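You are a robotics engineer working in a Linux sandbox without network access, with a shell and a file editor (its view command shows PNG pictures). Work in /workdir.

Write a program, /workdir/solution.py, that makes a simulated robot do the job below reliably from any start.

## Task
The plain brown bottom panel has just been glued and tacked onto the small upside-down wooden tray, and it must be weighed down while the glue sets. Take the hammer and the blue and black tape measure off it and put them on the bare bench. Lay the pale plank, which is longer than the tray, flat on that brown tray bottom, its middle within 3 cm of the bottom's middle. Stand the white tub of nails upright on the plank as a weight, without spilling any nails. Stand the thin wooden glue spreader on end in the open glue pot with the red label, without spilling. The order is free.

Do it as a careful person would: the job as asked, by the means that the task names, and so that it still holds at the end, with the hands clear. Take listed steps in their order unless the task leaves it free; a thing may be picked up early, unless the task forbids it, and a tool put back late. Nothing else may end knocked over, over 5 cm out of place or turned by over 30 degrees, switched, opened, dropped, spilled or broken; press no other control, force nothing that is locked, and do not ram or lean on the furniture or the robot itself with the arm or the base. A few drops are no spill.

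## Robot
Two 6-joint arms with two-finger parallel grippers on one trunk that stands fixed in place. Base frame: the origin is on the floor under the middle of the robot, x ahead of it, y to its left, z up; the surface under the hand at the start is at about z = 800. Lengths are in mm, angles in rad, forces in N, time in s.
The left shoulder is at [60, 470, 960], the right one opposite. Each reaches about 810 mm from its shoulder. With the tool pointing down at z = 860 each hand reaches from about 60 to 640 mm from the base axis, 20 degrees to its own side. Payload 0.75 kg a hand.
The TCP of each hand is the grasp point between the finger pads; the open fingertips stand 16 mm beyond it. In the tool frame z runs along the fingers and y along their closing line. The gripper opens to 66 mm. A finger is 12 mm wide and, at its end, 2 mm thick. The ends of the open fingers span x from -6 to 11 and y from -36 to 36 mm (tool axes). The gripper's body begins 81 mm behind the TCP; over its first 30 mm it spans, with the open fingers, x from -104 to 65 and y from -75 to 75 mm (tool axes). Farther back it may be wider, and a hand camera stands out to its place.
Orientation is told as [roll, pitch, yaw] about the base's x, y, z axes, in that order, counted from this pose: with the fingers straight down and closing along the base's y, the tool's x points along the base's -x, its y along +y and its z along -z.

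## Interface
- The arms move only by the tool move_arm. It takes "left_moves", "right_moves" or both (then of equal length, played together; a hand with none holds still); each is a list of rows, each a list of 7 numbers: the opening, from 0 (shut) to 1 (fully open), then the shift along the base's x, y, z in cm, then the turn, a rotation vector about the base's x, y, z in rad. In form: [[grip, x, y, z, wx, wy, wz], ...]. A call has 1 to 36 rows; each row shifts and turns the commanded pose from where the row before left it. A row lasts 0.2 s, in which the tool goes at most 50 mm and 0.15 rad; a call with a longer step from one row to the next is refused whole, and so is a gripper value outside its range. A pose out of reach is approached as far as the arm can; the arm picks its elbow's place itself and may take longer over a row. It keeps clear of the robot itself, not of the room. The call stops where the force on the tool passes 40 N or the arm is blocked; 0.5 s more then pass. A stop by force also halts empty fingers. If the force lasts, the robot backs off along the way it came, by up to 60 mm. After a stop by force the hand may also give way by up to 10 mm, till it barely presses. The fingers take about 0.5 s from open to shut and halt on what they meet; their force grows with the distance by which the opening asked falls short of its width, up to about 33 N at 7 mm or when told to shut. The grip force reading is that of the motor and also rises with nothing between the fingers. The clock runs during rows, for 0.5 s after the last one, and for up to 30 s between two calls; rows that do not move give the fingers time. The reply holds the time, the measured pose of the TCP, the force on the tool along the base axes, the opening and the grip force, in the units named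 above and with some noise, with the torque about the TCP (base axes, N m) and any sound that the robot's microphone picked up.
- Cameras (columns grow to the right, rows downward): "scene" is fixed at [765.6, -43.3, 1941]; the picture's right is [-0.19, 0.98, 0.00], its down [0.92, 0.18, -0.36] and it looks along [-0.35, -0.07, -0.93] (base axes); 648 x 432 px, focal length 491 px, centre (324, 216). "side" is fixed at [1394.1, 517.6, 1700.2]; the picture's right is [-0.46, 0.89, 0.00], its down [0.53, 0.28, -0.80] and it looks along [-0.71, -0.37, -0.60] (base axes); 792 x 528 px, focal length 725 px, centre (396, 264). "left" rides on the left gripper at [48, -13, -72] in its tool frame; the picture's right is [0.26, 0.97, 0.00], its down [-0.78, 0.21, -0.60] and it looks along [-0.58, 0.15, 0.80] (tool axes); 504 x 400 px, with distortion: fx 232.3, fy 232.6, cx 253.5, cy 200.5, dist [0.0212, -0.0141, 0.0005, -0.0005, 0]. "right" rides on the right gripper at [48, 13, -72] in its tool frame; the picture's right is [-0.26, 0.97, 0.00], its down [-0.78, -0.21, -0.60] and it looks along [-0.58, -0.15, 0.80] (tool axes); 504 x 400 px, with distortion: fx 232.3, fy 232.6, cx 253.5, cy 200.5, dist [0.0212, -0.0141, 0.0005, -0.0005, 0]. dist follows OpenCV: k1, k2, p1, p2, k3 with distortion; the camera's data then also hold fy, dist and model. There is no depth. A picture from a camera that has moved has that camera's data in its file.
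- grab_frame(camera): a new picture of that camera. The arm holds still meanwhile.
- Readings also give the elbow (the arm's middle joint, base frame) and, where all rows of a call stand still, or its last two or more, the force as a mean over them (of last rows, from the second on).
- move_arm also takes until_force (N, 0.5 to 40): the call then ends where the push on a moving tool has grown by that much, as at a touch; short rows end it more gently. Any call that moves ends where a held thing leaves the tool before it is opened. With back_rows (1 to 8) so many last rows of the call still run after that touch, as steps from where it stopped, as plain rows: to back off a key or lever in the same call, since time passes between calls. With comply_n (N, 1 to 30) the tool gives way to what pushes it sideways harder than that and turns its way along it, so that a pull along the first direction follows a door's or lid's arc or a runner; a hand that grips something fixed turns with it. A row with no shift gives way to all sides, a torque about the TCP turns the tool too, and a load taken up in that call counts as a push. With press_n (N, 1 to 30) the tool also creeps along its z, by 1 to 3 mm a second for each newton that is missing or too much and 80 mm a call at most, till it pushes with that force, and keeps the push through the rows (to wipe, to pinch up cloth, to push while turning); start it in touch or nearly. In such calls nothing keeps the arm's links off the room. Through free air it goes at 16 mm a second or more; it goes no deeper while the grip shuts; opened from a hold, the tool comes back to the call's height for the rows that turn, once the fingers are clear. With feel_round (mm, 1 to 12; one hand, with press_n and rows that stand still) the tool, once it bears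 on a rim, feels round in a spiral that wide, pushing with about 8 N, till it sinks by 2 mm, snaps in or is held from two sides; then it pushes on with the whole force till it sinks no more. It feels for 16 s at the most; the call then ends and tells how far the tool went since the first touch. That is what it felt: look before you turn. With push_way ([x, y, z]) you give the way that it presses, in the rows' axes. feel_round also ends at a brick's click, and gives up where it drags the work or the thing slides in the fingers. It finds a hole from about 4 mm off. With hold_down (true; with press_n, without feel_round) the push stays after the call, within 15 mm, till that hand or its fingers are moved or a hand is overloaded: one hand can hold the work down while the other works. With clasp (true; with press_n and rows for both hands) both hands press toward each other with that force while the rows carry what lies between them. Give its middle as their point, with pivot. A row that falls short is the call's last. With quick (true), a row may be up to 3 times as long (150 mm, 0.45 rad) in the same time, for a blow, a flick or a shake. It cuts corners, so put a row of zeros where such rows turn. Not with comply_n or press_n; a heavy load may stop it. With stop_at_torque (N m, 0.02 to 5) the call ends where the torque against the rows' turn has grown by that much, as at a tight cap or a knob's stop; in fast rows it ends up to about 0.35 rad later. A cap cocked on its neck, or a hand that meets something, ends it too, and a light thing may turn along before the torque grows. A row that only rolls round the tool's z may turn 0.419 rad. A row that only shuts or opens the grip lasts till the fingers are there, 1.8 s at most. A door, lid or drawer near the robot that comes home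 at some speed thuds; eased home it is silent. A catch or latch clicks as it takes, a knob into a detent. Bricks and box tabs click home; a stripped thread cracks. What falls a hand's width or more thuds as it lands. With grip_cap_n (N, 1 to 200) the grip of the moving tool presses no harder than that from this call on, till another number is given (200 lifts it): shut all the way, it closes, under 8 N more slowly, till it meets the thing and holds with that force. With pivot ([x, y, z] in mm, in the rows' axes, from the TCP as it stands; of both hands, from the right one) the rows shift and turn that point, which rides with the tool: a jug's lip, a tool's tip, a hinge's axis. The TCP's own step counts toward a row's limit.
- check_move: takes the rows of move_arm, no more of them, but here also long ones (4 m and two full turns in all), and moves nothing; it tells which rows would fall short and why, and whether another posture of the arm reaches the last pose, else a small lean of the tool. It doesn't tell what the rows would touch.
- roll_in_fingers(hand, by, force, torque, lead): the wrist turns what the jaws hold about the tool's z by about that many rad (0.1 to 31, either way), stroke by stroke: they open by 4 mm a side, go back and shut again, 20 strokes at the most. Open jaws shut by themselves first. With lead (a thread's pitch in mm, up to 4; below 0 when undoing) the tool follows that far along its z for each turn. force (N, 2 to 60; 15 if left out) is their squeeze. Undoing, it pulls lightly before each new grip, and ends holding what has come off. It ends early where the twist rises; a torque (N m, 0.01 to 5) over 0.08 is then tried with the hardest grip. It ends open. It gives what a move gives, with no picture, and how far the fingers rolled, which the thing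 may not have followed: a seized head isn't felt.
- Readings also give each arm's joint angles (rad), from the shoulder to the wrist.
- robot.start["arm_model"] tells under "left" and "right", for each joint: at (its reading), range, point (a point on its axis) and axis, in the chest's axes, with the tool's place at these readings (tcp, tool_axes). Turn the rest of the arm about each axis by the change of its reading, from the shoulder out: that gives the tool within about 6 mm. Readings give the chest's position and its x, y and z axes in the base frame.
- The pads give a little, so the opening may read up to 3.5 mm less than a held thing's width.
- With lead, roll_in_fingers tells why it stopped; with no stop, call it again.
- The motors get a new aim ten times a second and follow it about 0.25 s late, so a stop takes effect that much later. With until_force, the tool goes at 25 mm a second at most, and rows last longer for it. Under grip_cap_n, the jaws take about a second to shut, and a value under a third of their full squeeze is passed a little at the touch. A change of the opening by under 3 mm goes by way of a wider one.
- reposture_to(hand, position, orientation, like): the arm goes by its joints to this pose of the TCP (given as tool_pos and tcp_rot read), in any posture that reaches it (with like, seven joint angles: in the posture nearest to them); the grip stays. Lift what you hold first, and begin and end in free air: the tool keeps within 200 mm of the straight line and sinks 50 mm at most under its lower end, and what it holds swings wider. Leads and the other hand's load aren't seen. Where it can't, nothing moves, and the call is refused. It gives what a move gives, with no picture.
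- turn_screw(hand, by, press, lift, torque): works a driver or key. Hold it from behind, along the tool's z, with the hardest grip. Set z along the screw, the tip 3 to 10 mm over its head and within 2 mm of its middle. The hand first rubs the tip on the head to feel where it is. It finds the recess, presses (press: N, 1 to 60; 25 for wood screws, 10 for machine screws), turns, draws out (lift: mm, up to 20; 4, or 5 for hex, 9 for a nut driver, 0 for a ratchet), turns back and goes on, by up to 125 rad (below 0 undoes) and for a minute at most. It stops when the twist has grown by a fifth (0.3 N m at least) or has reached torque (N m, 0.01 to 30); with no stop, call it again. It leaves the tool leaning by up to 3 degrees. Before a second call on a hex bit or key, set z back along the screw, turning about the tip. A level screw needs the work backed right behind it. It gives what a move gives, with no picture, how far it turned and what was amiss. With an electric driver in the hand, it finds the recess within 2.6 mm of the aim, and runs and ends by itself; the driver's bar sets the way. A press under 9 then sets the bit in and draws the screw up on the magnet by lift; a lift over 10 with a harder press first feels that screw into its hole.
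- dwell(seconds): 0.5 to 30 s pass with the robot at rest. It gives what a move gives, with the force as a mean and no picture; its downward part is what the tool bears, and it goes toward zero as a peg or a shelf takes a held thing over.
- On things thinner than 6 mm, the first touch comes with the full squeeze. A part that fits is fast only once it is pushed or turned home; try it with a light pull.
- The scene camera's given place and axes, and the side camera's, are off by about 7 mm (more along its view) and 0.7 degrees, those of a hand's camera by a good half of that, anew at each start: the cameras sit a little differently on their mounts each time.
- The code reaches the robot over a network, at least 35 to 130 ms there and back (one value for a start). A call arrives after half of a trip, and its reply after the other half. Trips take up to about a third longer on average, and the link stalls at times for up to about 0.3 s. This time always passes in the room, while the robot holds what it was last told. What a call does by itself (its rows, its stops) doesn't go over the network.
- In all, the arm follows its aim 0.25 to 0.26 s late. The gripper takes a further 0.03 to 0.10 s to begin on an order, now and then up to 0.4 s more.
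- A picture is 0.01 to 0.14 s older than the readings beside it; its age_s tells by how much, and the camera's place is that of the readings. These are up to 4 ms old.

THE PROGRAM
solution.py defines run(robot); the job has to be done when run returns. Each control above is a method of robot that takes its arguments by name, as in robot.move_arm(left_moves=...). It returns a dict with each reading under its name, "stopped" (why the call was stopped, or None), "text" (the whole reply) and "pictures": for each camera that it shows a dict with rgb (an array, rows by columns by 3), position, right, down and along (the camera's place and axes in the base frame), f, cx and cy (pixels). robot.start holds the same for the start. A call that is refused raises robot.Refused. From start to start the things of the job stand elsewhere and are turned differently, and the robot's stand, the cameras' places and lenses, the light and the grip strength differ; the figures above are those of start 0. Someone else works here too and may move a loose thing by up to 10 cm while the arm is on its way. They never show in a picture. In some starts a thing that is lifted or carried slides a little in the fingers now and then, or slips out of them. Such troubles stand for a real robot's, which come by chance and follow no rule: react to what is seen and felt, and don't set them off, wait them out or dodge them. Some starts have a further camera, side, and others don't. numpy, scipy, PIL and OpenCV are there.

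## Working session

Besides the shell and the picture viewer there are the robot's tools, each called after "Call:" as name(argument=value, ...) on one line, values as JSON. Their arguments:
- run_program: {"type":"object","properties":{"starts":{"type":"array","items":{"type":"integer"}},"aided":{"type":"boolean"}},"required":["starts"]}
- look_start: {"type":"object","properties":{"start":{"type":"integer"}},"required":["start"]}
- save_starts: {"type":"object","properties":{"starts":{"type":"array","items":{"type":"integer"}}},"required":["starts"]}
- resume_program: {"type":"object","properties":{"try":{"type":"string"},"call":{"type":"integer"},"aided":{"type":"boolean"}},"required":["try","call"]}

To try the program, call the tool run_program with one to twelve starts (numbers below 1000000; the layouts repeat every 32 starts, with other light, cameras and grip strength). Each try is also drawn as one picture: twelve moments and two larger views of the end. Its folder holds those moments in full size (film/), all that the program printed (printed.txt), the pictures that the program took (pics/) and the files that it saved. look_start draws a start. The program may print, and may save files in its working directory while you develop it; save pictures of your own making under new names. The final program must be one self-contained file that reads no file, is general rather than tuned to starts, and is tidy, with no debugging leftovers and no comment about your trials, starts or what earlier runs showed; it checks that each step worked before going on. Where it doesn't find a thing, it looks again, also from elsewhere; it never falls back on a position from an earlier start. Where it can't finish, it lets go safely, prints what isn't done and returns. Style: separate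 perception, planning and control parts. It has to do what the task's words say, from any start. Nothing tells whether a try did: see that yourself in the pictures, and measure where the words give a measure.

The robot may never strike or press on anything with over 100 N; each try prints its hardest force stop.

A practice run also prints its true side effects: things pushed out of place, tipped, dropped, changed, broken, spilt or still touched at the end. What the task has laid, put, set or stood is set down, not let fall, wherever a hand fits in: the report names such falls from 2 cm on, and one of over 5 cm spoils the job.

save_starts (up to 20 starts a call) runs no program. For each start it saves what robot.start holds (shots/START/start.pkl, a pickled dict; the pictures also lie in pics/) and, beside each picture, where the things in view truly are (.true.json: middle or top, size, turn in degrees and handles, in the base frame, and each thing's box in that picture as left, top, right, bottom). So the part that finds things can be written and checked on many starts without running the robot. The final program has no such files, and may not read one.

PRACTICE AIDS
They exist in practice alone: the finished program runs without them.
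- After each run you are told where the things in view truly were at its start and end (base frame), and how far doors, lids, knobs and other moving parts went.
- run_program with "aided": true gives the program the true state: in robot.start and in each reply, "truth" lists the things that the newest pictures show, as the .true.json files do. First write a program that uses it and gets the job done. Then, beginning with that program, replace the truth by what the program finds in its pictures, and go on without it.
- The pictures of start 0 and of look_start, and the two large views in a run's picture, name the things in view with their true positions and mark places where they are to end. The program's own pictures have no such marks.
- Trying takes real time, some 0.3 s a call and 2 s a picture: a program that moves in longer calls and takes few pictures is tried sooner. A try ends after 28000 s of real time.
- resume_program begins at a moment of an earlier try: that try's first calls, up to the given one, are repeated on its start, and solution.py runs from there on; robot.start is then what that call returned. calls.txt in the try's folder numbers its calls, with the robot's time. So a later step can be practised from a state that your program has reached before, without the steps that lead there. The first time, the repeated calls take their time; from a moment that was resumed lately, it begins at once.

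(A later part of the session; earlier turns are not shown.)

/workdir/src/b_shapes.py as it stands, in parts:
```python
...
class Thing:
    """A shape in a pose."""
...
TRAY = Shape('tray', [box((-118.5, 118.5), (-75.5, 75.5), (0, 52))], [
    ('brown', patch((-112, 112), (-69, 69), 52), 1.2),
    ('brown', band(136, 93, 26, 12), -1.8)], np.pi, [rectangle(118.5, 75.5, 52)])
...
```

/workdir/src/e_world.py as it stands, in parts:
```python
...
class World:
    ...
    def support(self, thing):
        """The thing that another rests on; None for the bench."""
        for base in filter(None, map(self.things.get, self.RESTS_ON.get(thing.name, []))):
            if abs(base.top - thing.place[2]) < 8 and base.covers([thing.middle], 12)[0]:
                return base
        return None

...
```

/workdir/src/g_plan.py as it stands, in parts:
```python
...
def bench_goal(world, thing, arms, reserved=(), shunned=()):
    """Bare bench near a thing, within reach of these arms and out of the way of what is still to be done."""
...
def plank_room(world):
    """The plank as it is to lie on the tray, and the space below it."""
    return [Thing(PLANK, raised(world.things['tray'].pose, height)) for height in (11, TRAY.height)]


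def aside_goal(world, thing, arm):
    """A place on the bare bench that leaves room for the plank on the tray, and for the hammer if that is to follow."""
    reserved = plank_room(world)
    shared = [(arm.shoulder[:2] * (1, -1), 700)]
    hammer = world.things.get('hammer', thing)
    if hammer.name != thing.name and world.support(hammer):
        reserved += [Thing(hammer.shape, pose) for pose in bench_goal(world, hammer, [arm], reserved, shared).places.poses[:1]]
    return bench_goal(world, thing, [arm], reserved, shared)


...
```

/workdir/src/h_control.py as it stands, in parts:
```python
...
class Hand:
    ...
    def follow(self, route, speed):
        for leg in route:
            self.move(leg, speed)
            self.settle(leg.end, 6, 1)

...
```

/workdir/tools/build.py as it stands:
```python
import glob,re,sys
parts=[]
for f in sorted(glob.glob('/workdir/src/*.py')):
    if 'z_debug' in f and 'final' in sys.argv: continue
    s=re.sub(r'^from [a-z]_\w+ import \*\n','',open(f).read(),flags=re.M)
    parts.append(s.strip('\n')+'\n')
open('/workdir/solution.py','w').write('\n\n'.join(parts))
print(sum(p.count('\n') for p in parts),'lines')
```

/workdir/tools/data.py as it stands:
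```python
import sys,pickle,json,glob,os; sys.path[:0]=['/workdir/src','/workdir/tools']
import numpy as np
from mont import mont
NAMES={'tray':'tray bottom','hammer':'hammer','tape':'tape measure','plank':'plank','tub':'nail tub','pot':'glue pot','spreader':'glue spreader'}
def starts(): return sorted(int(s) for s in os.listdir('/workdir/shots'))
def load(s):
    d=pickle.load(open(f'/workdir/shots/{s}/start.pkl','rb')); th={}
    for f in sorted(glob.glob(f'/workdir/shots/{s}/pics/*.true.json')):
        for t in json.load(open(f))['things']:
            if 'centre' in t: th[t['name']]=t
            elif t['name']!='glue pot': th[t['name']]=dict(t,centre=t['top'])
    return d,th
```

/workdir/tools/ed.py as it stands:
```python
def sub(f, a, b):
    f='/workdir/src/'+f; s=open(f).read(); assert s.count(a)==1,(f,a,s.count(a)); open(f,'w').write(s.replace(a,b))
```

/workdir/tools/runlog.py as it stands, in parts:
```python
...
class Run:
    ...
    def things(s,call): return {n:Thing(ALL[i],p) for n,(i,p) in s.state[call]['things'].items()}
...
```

View /workdir/runs/026_start143/film.png

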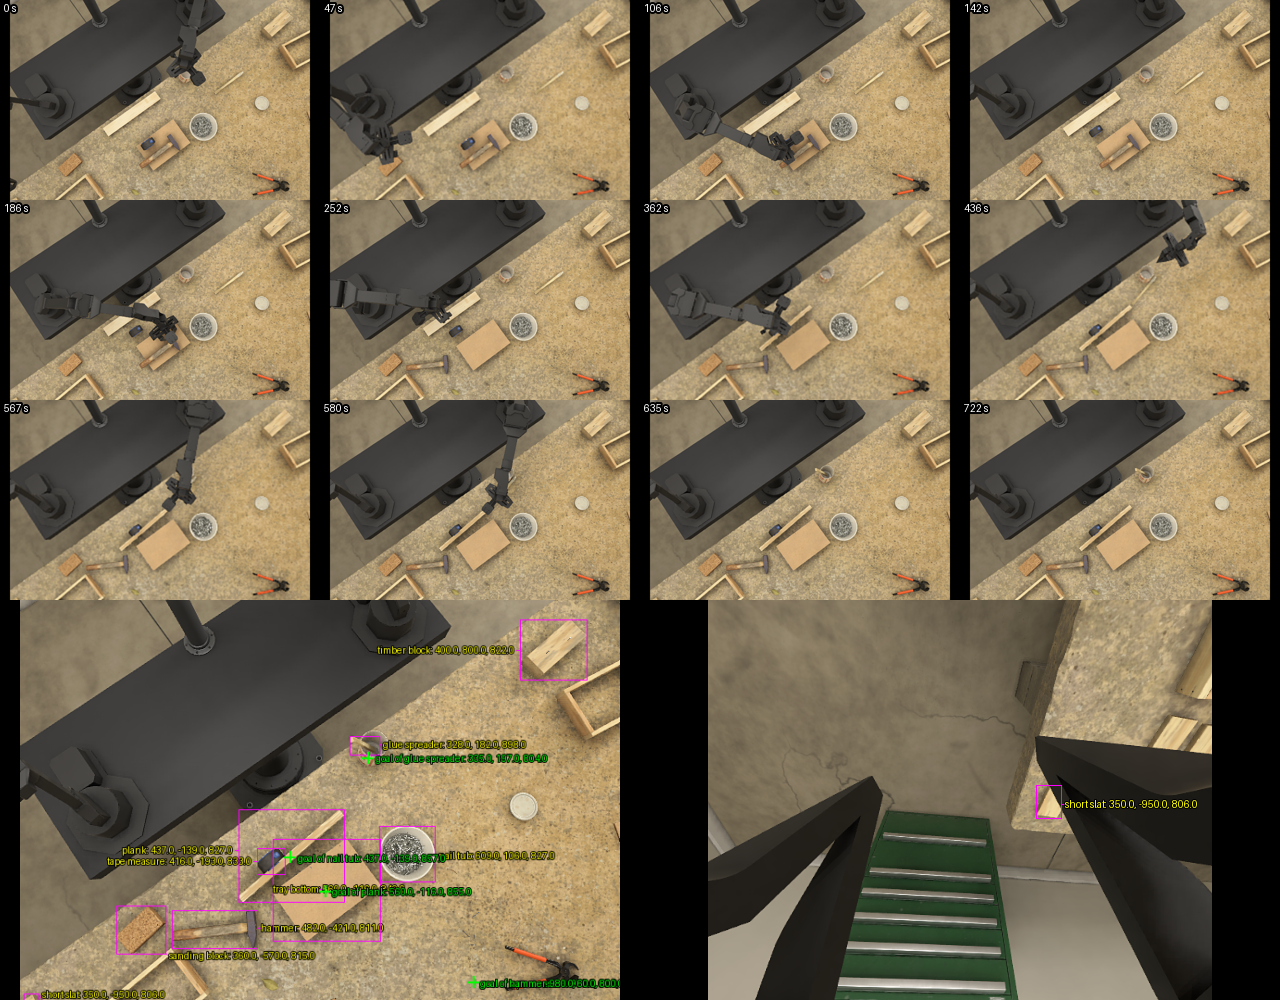

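```bash
cd /workdir && cat tools/plan0.py; cat tools/det0.py | head -60
```

```text
from det0 import *
from i_job import *
from types import SimpleNamespace as NS
np.set_printoptions(suppress=True,linewidth=170,precision=1)
def layout(s):
    d,th=load(s); w=World()
    for s2 in starts():
        if all(v in th for v in NAMES.values()): break
        if s2%32==s%32: th={**load(s2)[1],**th}
    w.things={t.name:t for t in (true_thing(n,th[NAMES[n]]) for n in SH if NAMES[n] in th)}
    bare=np.zeros(World.ROOM_GRID.shape[:2],np.uint8); G=World.ROOM_GRID; bare[(G[...,0]>th['concrete bench']['top'][0]-680+5)&(G[...,1]>-510)&(G[...,1]<620)&(length(G[...,:2]-(618,-380))>50)]=1
    return d,w,bare
def one(s):
    d,w,B0=layout(s); G=World.ROOM_GRID
    T0=list(w.things.values()); relays=[]
    P=[Planner(Arm(d,h),w) for h in('left','right')]; msg=f'{s:3d}'
    job=Job.__new__(Job); job.world=w; job.hands=[NS(planner=p) for p in P]; job.tries=Counter()
    while True:
        t0=time.time(); bare=B0.copy()
        for t in w.things.values(): bare[np.min([b.distance(G+Z*(t.place[2]-800+t.shape.height*.6)) for b in t.bodies],0)<6]=0
        w._room=5*cv2.distanceTransform(bare,cv2.DIST_L2,5)
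        n,pl=job.next_move()
        if not pl: break
        job.tries[n]+=1; t=w.things[n]
        p=P[pl.side=='right']; G_=pl.grasp
        dl=p.delivery(raised(t.pose@G_,LIFT),Thing(t.shape,inverse(aligned(t.shape,G_))),pl.goal(w,t,p.arm))
        if not dl: msg+=f' | {n[:2]} NODELIVERY'; break
        placed,route=dl
        lean=np.degrees(np.arcsin(-G_[2,0])); tilt=np.degrees(np.arcsin(G_[2,1])); top=max(l.end[2,3] for l in route)-(t.pose@G_)[2,3]
        msg+=f' | {n.split()[-1][:2]} {p.arm.side[0]}{pl.cost:.1f} l{lean:.0f}'+(f' t{abs(tilt):.0f} x{(G_@np.r_[FINGERTIPS,1])[0]:.0f}' if t.shape is not TUB else '')+(f' h{top:.0f}' if 97<top<260 else '')+(f' d{length(placed.place-t.place):.0f}' if n=='hammer' else '')+(f' {time.time()-t0:.0f}s' if time.time()-t0>8 else '')
        w.put(placed)
        relays.append(placed)
    if job.undone(): msg+=f' UNDONE {job.undone()}'
    im=np.full((300,620,3),60,np.uint8); im[cv2.warpAffine(B0,np.float32([[2.5,0,-165],[0,2.5,-25]]),(620,300))>0]=140
    px=lambda p:((p[:,1::-1]+(620,-200))/2).astype(np.int32)
    for L,c in ((T0,(0,255,255)),(relays,(255,0,0)),(w.things.values(),(0,0,255))):
        for t in L:
            for b in t.bodies: cv2.polylines(im,[cv2.convexHull(px(b.corners))],True,c,1)
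    return msg,im,s
if __name__=='__main__':
    R=Pool(2).map(one,[int(a) for a in sys.argv[1:]] or range(32),1)
    for m,_,_ in R: print(m)
    mont([r[1] for r in R[:12]],3,'/workdir/view/plan.png',0.8,labels=[r[2] for r in R])
from data import *
from c_view import *
import time
from multiprocessing import Pool
cv2.setNumThreads(1)
SH={'tray':TRAY,'hammer':HAMMERS[0],'tape':TAPE,'plank':PLANK,'tub':TUB,'pot':POT,'spreader':SPREADERS[0]}
def true_thing(n,t):
    sh=SH[n]; foot=852 if n in('hammer','tape') else 800
    yaw=np.radians(t['yaw'])+(np.pi if n in('hammer','spreader') else 0); R=about(Z,yaw)
    p=np.array(t['centre'])-R@sh.middle; p[2]=foot
    return Thing(sh,frame(R,p))
def one(s):
    d,th=load(s); v=View(d['pictures']['scene']); out=[]
    dark=cv2.morphologyEx((v.rgb.max(2)<100).astype(np.uint8),cv2.MORPH_OPEN,np.ones((5,5)))
    n_,lab,st,_=cv2.connectedComponentsWithStats(dark); arm=(st[lab,4]>2500)&(lab>0); arm=cv2.dilate(arm.astype(np.uint8),np.ones((9,9))).astype(np.float32)
    T={n:true_thing(n,th[NAMES[n]]) for n in SH if NAMES[n] in th}
    for n in sys.argv[1:]:
        if n not in T: continue
        tt=T[n]; occ=sample(arm,v.project(apply(tt.pose,tt.shape.skin))).mean()
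        t0=time.time()
        C=candidates(v,SH[n],tt.place[2],(220,-700),(800,750),6); t1=time.time(); R=[]
        for p in C:
            t,sup=fit_resting([v],Thing(SH[n],p),[]); lk=likeness(v,t,[])
            e=length(t.place-tt.place); ey=abs(wrapped(heading(t.pose)-heading(tt.pose),SH[n].period)) if SH[n].period else 0
            R.append((e<45 and ey<0.2,sup,lk if lk is not None else -1,t.place-tt.place,np.degrees(ey),t.place))
        out.append((s,n,occ,R,t1-t0,time.time()-t1))
    return out
if __name__=='__main__':
    res=sum(Pool(2).map(one,starts()),[])
    pickle.dump(res,open('/tmp/det.pkl','wb'))
    for n in sys.argv[1:]:
        rr=[r for r in res if r[1]==n and r[2]<0.03]; good=[];bad=[]
        for s,_,occ,R,a,b in rr:
            g=[r for r in R if r[0]]; w=[r for r in R if not r[0]]
            if not g: print(n,s,'MISSED',[(r[3].round(),round(r[4])) for r in R[:2]]); continue
            g=max(g,key=lambda r:r[1]+r[2]/2); good.append((g[1],g[2],g[4],s))
            if w: w=max(w,key=lambda r:r[1]+r[2]/2); bad.append((w[1],w[2],g[1]+g[2]/2-w[1]-w[2]/2,s,*w[5][:2]))
        good=np.array(good);bad=np.array(bad).reshape(-1,6); pc=lambda a:np.percentile(a,[0,5,50,95,100]).round(2)
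        print(n,len(rr),'time',np.mean([r[4:] for r in rr],0).round(2),'\n  good sup',pc(good[:,0]),'like',pc(good[:,1]),'yawerr',pc(good[:,2]))
        if len(bad): print('  bad  sup',pc(bad[:,0]),'like',pc(bad[:,1]),'margin',pc(bad[:,2])); print('  worst',[tuple(float(round(x,2)) for x in b) for b in bad[np.argsort(bad[:,2])[:3]]])
```

```bash
cd /workdir/tools && export OMP_NUM_THREADS=1 && python3 - <<'E'
from ed import sub
sub('g_plan.py', '''    """A place on the bare bench that leaves room for the plank on the tray, and for the hammer if that is to follow."""
    reserved = plank_room(world)
    shared = [(arm.shoulder[:2] * (1, -1), 700)]
    hammer = world.things.get('hammer', thing)
    if hammer.name != thing.name and world.support(hammer):
        reserved += [Thing(hammer.shape, pose) for pose in bench_goal(world, hammer, [arm], reserved, shared).places.poses[:1]]
    return bench_goal(world, thing, [arm], reserved, shared)
''', '''    """A place on the bare bench that is out of the way of the other arm, the plank and a hammer still to follow."""
    reserved = plank_room(world)
    shunned = [(arm.shoulder[:2] * (1, -1), 700)]
    plank, hammer = (world.things.get(name, thing) for name in ('plank', 'hammer'))
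    if plank.name != thing.name:
        shunned.append(((plank.place + world.things['tray'].place)[:2] / 2, 180))
    if hammer.name != thing.name and world.support(hammer):
        places = bench_goal(world, hammer, [arm], reserved, shunned).places
        reserved += [Thing(hammer.shape, pose) for pose in places.poses[:1]]
    return bench_goal(world, thing, [arm], reserved, shunned)
''')
E
time python3 plan0.py
```

```text
  0 | me r4.1 l46 t0 x0 | ha l6.3 l-20 t0 x0 d255 | pl l4.0 l-27 t11 x0 20s | tu l0.9 l-19 | sp l2.0 l20 t0 x-42
  1 | me r2.6 l34 t0 x0 | ha r11.4 l52 t0 x0 d325 | pl r6.7 l-28 t0 x-45 23s | tu l2.4 l-0 h99 12s | tu r1.2 l-27 | sp l1.5 l30 t0 x-42
  2 | me r1.8 l-0 t0 x0 | ha r3.2 l-20 t0 x26 d249 | pl r0.5 l-10 t0 x0 | tu l1.3 l-0 h99 10s | tu r0.2 l-0 | sp l1.6 l30 t0 x-42
  3 | me r2.2 l-20 t0 x0 | ha r5.9 l34 t6 x26 d264 | pl r2.4 l-28 t0 x0 h151 | tu l0.3 l-0 | sp l0.6 l30 t0 x-42
  4 | me r1.9 l-10 t0 x0 | ha r5.0 l-28 t6 x26 d265 | pl r1.8 l-28 t0 x0 | tu l1.5 l-27 | sp l1.9 l10 t0 x-42
  5 | me r2.7 l-20 t0 x0 | ha l5.9 l28 t0 x0 d358 | pl r3.3 l-28 t0 x-15 | tu l0.7 l-19 | sp l1.1 l30 t0 x-42
  6 | me r3.4 l-0 t0 x0 | ha r6.1 l-20 t0 x0 d312 | pl r2.9 l10 t11 x0 | tu l1.8 l19 h99 13s | tu r0.2 l-0 | sp l2.8 l-0 t0 x-42
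  7 | me r1.9 l-0 t0 x0 | ha r3.5 l-28 t0 x26 d255 | pl r1.2 l20 t0 x0 | tu l1.3 l-0 h99 15s | tu r0.2 l-0 | sp l2.0 l10 t0 x-42
  8 | me r2.5 l-0 t0 x0 | ha r4.6 l-28 t0 x26 d291 | pl r1.5 l20 t0 x0 | tu l1.3 l-0 h99 13s | tu r0.1 l-0 | sp l1.1 l30 t0 x-42
  9 | me r2.6 l-10 t0 x0 | ha r9.0 l40 t0 x0 d277 | pl r2.4 l-28 t0 x0 | tu l1.4 l-0 9s | tu r0.2 l-0 | sp l0.7 l30 t0 x-42
 10 | me r1.9 l-0 t0 x0 | ha r3.0 l-28 t0 x26 d282 | tu l1.4 l-0 | pl r1.0 l-20 t0 x0 | tu l0.7 l-19 | sp l2.7 l-0 t0 x-42
 11 | me r2.7 l-10 t0 x0 | ha l6.6 l40 t0 x0 h99 d283 | pl r3.2 l-28 t0 x0 | tu l1.4 l27 | sp l1.0 l30 t0 x-42
 12 | me r2.0 l-0 t0 x0 | ha r4.0 l-28 t0 x26 d257 | pl r0.9 l-20 t0 x0 | tu l3.5 l39 | sp l1.5 l30 t0 x-42
 13 | me r3.8 l-0 t0 x0 | ha r5.6 l-28 t0 x26 d330 | pl r2.6 l-20 t0 x0 | tu l1.9 l19 h99 10s | tu r0.2 l-0 | sp l1.2 l30 t0 x-42
 14 | me r3.1 l-0 t0 x0 | ha r5.7 l-20 t0 x26 d260 | pl r0.7 l-20 t0 x0 | tu l1.3 l-0 h99 15s | tu r0.1 l-0 | sp l1.8 l10 t0 x-42
 15 | me r2.0 l-10 t0 x0 | ha r5.2 l34 t0 x0 d250 | pl r5.6 l-28 t8 x0 21s | tu l1.6 l-10 h99 17s | tu r0.2 l-0 | sp l1.1 l20 t0 x-42
 16 | me r2.1 l-20 t0 x0 | ha r6.8 l34 t6 x26 d266 | tu l2.5 l-0 | pl r2.9 l-28 t0 x0 | tu l0.8 l-19 | sp l1.4 l10 t0 x-42
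 17 | me r2.6 l-10 t0 x0 | ha r5.4 l-28 t0 x26 d258 | pl r5.8 l-10 t11 x0 21s | tu l2.8 l33 | sp l1.6 l30 t0 x-42
 18 | me r2.0 l-0 t0 x0 | ha r3.9 l-28 t0 x26 d248 | pl r0.6 l-20 t0 x0 | tu l1.3 l-0 h99 14s | tu r0.1 l-0 | sp l2.6 l-0 t0 x-42
 19 | me r2.6 l-0 t0 x0 | ha r3.6 l-10 t0 x26 d281 | pl r2.8 l-0 t8 x0 | tu r3.6 l39 | sp l0.7 l30 t0 x-42
 20 | me r1.8 l-0 t0 x0 | ha r4.1 l-28 t0 x26 d260 | pl r1.5 l-20 t0 x0 | tu l2.4 l33 | sp l2.7 l-0 t0 x-58
 21 | me r2.1 l-20 t0 x0 | ha r6.0 l34 t6 x26 d268 | tu l2.2 l-0 | pl r3.0 l-28 t0 x0 | tu l1.4 l-19 | sp l1.1 l30 t0 x-42
 22 | me r2.2 l-0 t0 x0 | ha r2.9 l-28 t0 x26 d282 | tu l2.1 l-0 h164 | pl r0.8 l20 t0 x0 h151 | tu l0.9 l-19 h146 | sp l1.7 l10 t0 x-42
 23 | me r3.4 l-20 t0 x0 | ha r7.7 l34 t0 x0 d263 | pl r2.4 l-28 t4 x0 | tu l1.4 l-0 12s | tu r0.2 l-0 | sp l0.7 l30 t0 x-42
 24 | me r1.9 l-10 t0 x0 | ha r5.9 l34 t6 x26 d277 | pl r1.7 l-28 t0 x0 h151 | tu l0.3 l-0 | sp l0.8 l30 t0 x-42
 25 | me r3.3 l-0 t0 x0 | ha r6.2 l-10 t6 x26 d260 | pl r5.4 l-0 t8 x0 10s | tu l1.3 l-0 h99 10s | tu r0.2 l-0 | sp l2.2 l10 t0 x-42
 26 | me r3.4 l-20 t0 x0 | ha l7.7 l46 t0 x0 d295 | pl r8.0 l-27 t11 x0 10s | tu l3.4 l39 | sp l3.6 l-0 t0 x-42
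 27 | me r1.8 l-0 t0 x0 | ha r3.5 l-28 t0 x26 d261 | pl r0.8 l-20 t0 x0 | tu l3.7 l39 | sp l0.6 l30 t0 x-42
 28 | me r4.0 l-10 t0 x0 | ha r7.8 l34 t0 x0 d231 | pl r1.3 l-28 t0 x0 | tu l1.6 l10 h99 8s | tu r0.3 l-0 | sp l0.6 l30 t0 x-42
 29 | me r2.1 l-10 t0 x0 | ha r5.6 l34 t6 x26 d271 | tu l1.3 l-0 | pl r1.6 l-28 t0 x0 | tu l1.3 l-27 | sp l0.9 l20 t0 x-42
 30 | me r3.2 l-0 t0 x0 | ha r5.7 l-20 t0 x26 d264 | tu l5.4 l-0 h129 | pl r2.7 l10 t11 x0 | tu l1.4 l-0 h164 12s | tu r0.1 l-0 | sp l1.8 l20 t0 x-42
 31 | me r2.6 l-20 t0 x0 | ha l2.1 l10 t0 x26 d267 | tu l3.2 l-0 | pl l2.2 l10 t8 x0 | tu l0.3 l-0 | sp l2.1 l10 t0 x-42
real	5m43.465s
user	10m37.611s
sys	0m22.245s
```

```bash
cd /workdir/tools && export OMP_NUM_THREADS=1 && python3 - <<'E'
from ed import sub
sub('g_plan.py', '''    if plank.name != thing.name:
        shunned.append(((plank.place + world.things['tray'].place)[:2] / 2, 180))
    if hammer.name != thing.name and world.support(hammer):
        places = bench_goal(world, hammer, [arm], reserved, shunned).places
        reserved += [Thing(hammer.shape, pose) for pose in places.poses[:1]]
''', '''    if hammer.name != thing.name and world.support(hammer):
        places = bench_goal(world, hammer, [arm], reserved, shunned).places
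        reserved += [Thing(hammer.shape, pose) for pose in places.poses[:1]]
    if thing.shape.height > TRAY.height:
        shunned.append(((plank.place + world.things['tray'].place)[:2] / 2, 180))
''')
E
timeout 570 python3 plan0.py > /tmp/plan_b.txt; cut -c1-110 /tmp/plan_b.txt
```

```text
  0 | me r4.1 l46 t0 x0 | ha l6.3 l-20 t0 x0 d255 | pl l4.0 l-27 t11 x0 19s | tu l0.9 l-19 | sp l2.0 l20 t0 x-
  1 | me r2.6 l34 t0 x0 | ha r12.0 l52 t0 x0 d313 | pl r6.7 l-28 t0 x-45 19s | tu l2.4 l-0 h99 15s | tu r1.2 l
  2 | me r1.8 l-0 t0 x0 | ha r3.2 l-20 t0 x26 d249 | pl r0.5 l-10 t0 x0 | tu l1.3 l-0 h99 11s | tu r0.2 l-0 | 
  3 | me r2.2 l-20 t0 x0 | ha r5.9 l34 t6 x26 d264 | pl r2.4 l-28 t0 x0 h151 | tu l0.3 l-0 | sp l0.6 l30 t0 x-
  4 | me r1.9 l-10 t0 x0 | ha r5.0 l-28 t6 x26 d265 | pl r1.8 l-28 t0 x0 | tu l1.5 l-27 | sp l1.9 l10 t0 x-42
  5 | me r2.7 l-20 t0 x0 | ha l5.9 l28 t0 x0 d358 | pl r3.3 l-28 t0 x-15 | tu l0.7 l-19 | sp l1.1 l30 t0 x-42
  6 | me r3.4 l-0 t0 x0 | ha r6.1 l-20 t0 x0 d312 | pl r2.9 l10 t11 x0 | tu l1.8 l19 h99 13s | tu r0.2 l-0 | s
  7 | me r1.9 l-0 t0 x0 | ha r3.5 l-28 t0 x26 d255 | pl r1.2 l20 t0 x0 | tu l1.3 l-0 h99 14s | tu r0.2 l-0 | s
  8 | me r2.0 l-0 t0 x0 | ha r3.2 l-28 t0 x26 d266 | pl r1.5 l20 t0 x0 | tu l1.3 l-0 h99 14s | tu r0.1 l-0 | s
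  9 | me r2.6 l-10 t0 x0 | ha r9.0 l40 t0 x0 d277 | pl r2.4 l-28 t0 x0 | tu l1.4 l-0 10s | tu r0.2 l-0 | sp l0
 10 | me r1.9 l-0 t0 x0 | ha r3.0 l-28 t0 x26 d282 | tu l1.4 l-0 | pl r1.0 l-20 t0 x0 | tu l0.7 l-19 | sp l2.7
 11 | me r2.7 l-10 t0 x0 | ha l6.6 l40 t0 x0 h99 d283 | pl r3.2 l-28 t0 x0 | tu l1.4 l27 | sp l1.0 l30 t0 x-42
 12 | me r2.0 l-0 t0 x0 | ha r4.0 l-28 t0 x26 d257 | pl r0.9 l-20 t0 x0 | tu l3.5 l39 | sp l1.5 l30 t0 x-42
 13 | me r2.0 l-0 t0 x0 | ha r3.6 l-28 t0 x26 d185 | pl r2.6 l-20 t0 x0 | tu l2.1 l19 h99 | tu r0.1 l-0 | sp l
 14 | me r3.1 l-0 t0 x0 | ha r5.7 l-20 t0 x26 d260 | pl r0.7 l-20 t0 x0 | tu l1.3 l-0 h99 12s | tu r0.1 l-0 | 
 15 | me r2.0 l-10 t0 x0 | ha r4.8 l-28 t0 x0 d250 | pl r5.6 l-28 t8 x0 15s | tu l1.6 l-10 h99 10s | tu r0.2 l
 16 | me r2.1 l-20 t0 x0 | ha r6.8 l34 t6 x26 d266 | tu l2.5 l-0 | pl r2.9 l-28 t0 x0 | tu l0.8 l-19 | sp l1.4
 17 | me r2.6 l-10 t0 x0 | ha r5.4 l-28 t0 x26 d294 | pl r5.8 l-10 t11 x0 17s | tu l2.8 l33 | sp l1.6 l30 t0 x
 18 | me r2.0 l-0 t0 x0 | ha r3.9 l-28 t0 x26 d248 | pl r0.6 l-20 t0 x0 | tu l1.3 l-0 h99 16s | tu r0.1 l-0 | 
 19 | me r2.6 l-0 t0 x0 | ha r3.6 l-10 t0 x26 d281 | pl r2.8 l-0 t8 x0 | tu r3.6 l39 | sp l0.7 l30 t0 x-42
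 20 | me r1.8 l-0 t0 x0 | ha r4.1 l-28 t0 x26 d260 | pl r1.5 l-20 t0 x0 | tu l2.4 l33 | sp l2.7 l-0 t0 x-58
 21 | me r2.1 l-20 t0 x0 | ha r6.0 l34 t6 x26 d268 | tu l2.2 l-0 | pl r3.0 l-28 t0 x0 | tu l1.4 l-19 | sp l1.1
 22 | me r2.2 l-0 t0 x0 | ha r2.9 l-28 t0 x26 d282 | tu l2.1 l-0 h164 | pl r0.8 l20 t0 x0 h151 | tu l0.9 l-19 
 23 | me r3.1 l-20 t0 x0 | ha r7.8 l34 t0 x0 d238 | pl r2.4 l-28 t4 x0 | tu l1.4 l-0 10s | tu r0.2 l-0 | sp l0
 24 | me r1.9 l-10 t0 x0 | ha r5.9 l34 t6 x26 d277 | pl r1.7 l-28 t0 x0 h151 | tu l0.3 l-0 | sp l0.8 l30 t0 x-
 25 | me r3.3 l-0 t0 x0 | ha r5.8 l-20 t0 x26 d386 | pl r5.4 l-0 t8 x0 9s | tu l1.3 l-0 h99 12s | tu r0.2 l-0 
 26 | me r3.4 l-20 t0 x0 | ha l7.7 l46 t0 x0 d295 | pl r8.0 l-27 t11 x0 15s | tu l3.4 l39 | sp l3.6 l-0 t0 x-4
 27 | me r1.8 l-0 t0 x0 | ha r3.5 l-28 t0 x26 d261 | pl r0.8 l-20 t0 x0 | tu l3.7 l39 | sp l0.6 l30 t0 x-42
 28 | me r3.0 l-10 t0 x0 | ha r7.1 l-28 t0 x26 d248 | pl r1.9 l28 t4 x0 | tu l1.6 l10 h99 | tu r0.3 l-0 | sp l
 29 | me r2.1 l-10 t0 x0 | ha r5.6 l34 t6 x26 d271 | tu l1.3 l-0 | pl r1.6 l-28 t0 x0 | tu l1.3 l-27 | sp l0.9
 30 | me r3.2 l-0 t0 x0 | ha r5.7 l-20 t0 x26 d281 | tu l5.4 l-0 h129 | pl r2.7 l10 t11 x0 | tu l1.4 l-0 h164 
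 31 | me r2.6 l-20 t0 x0 | ha l2.1 l10 t0 x26 d267 | tu l3.2 l-0 | pl l2.2 l10 t8 x0 | tu l0.3 l-0 | sp l2.1 l
```

View /workdir/view/plan.png

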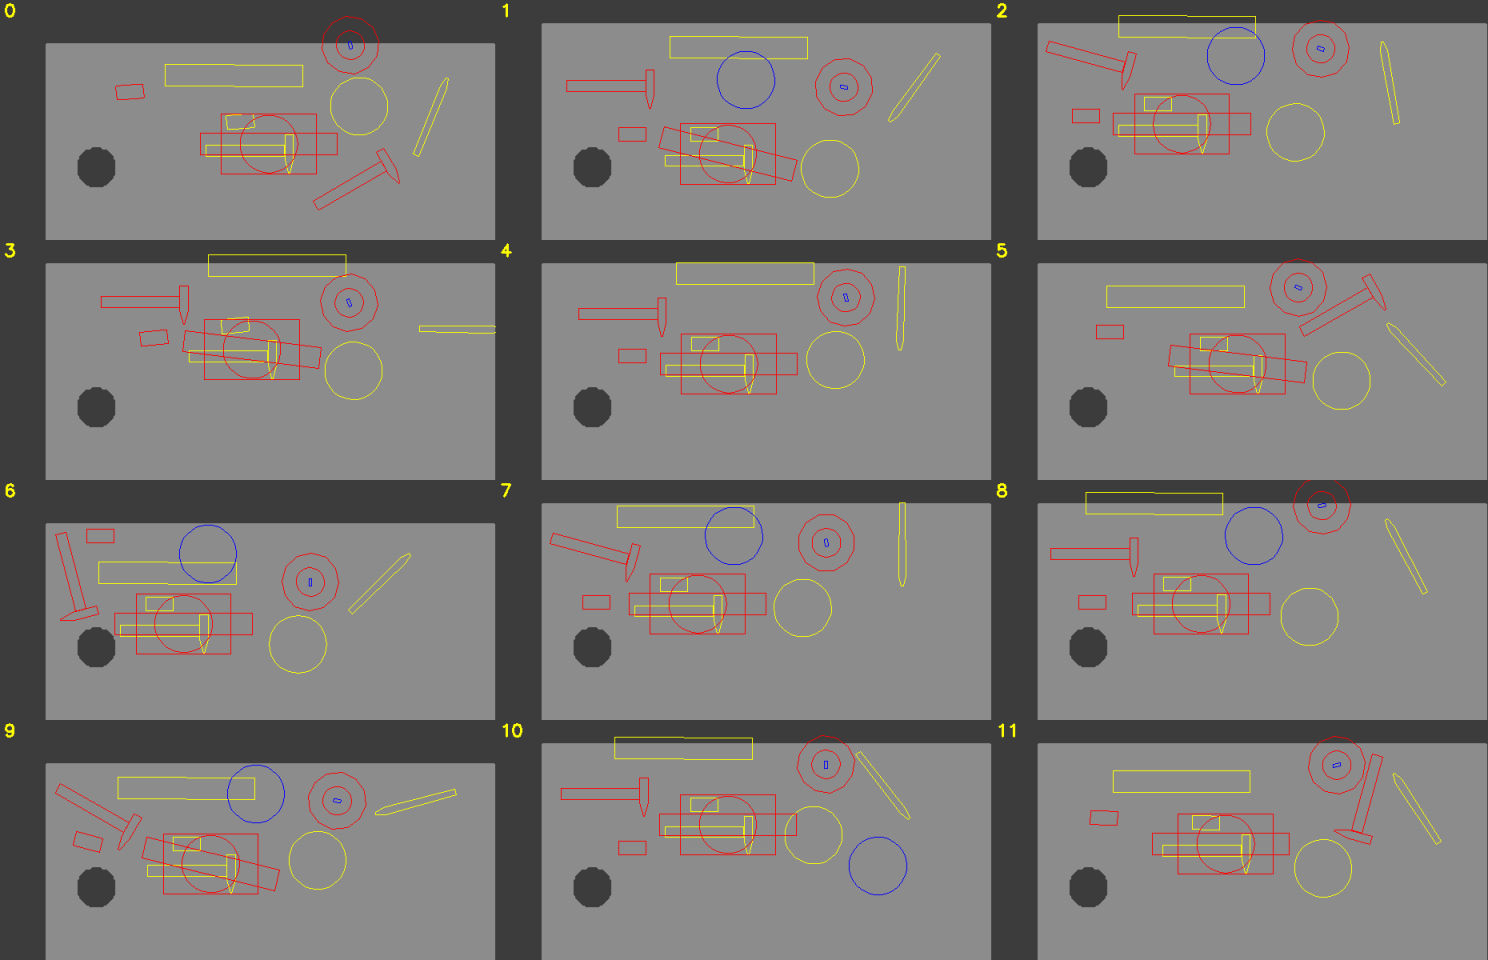

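```bash
cd /workdir && python3 tools/build.py
```

```text
2049 lines
```

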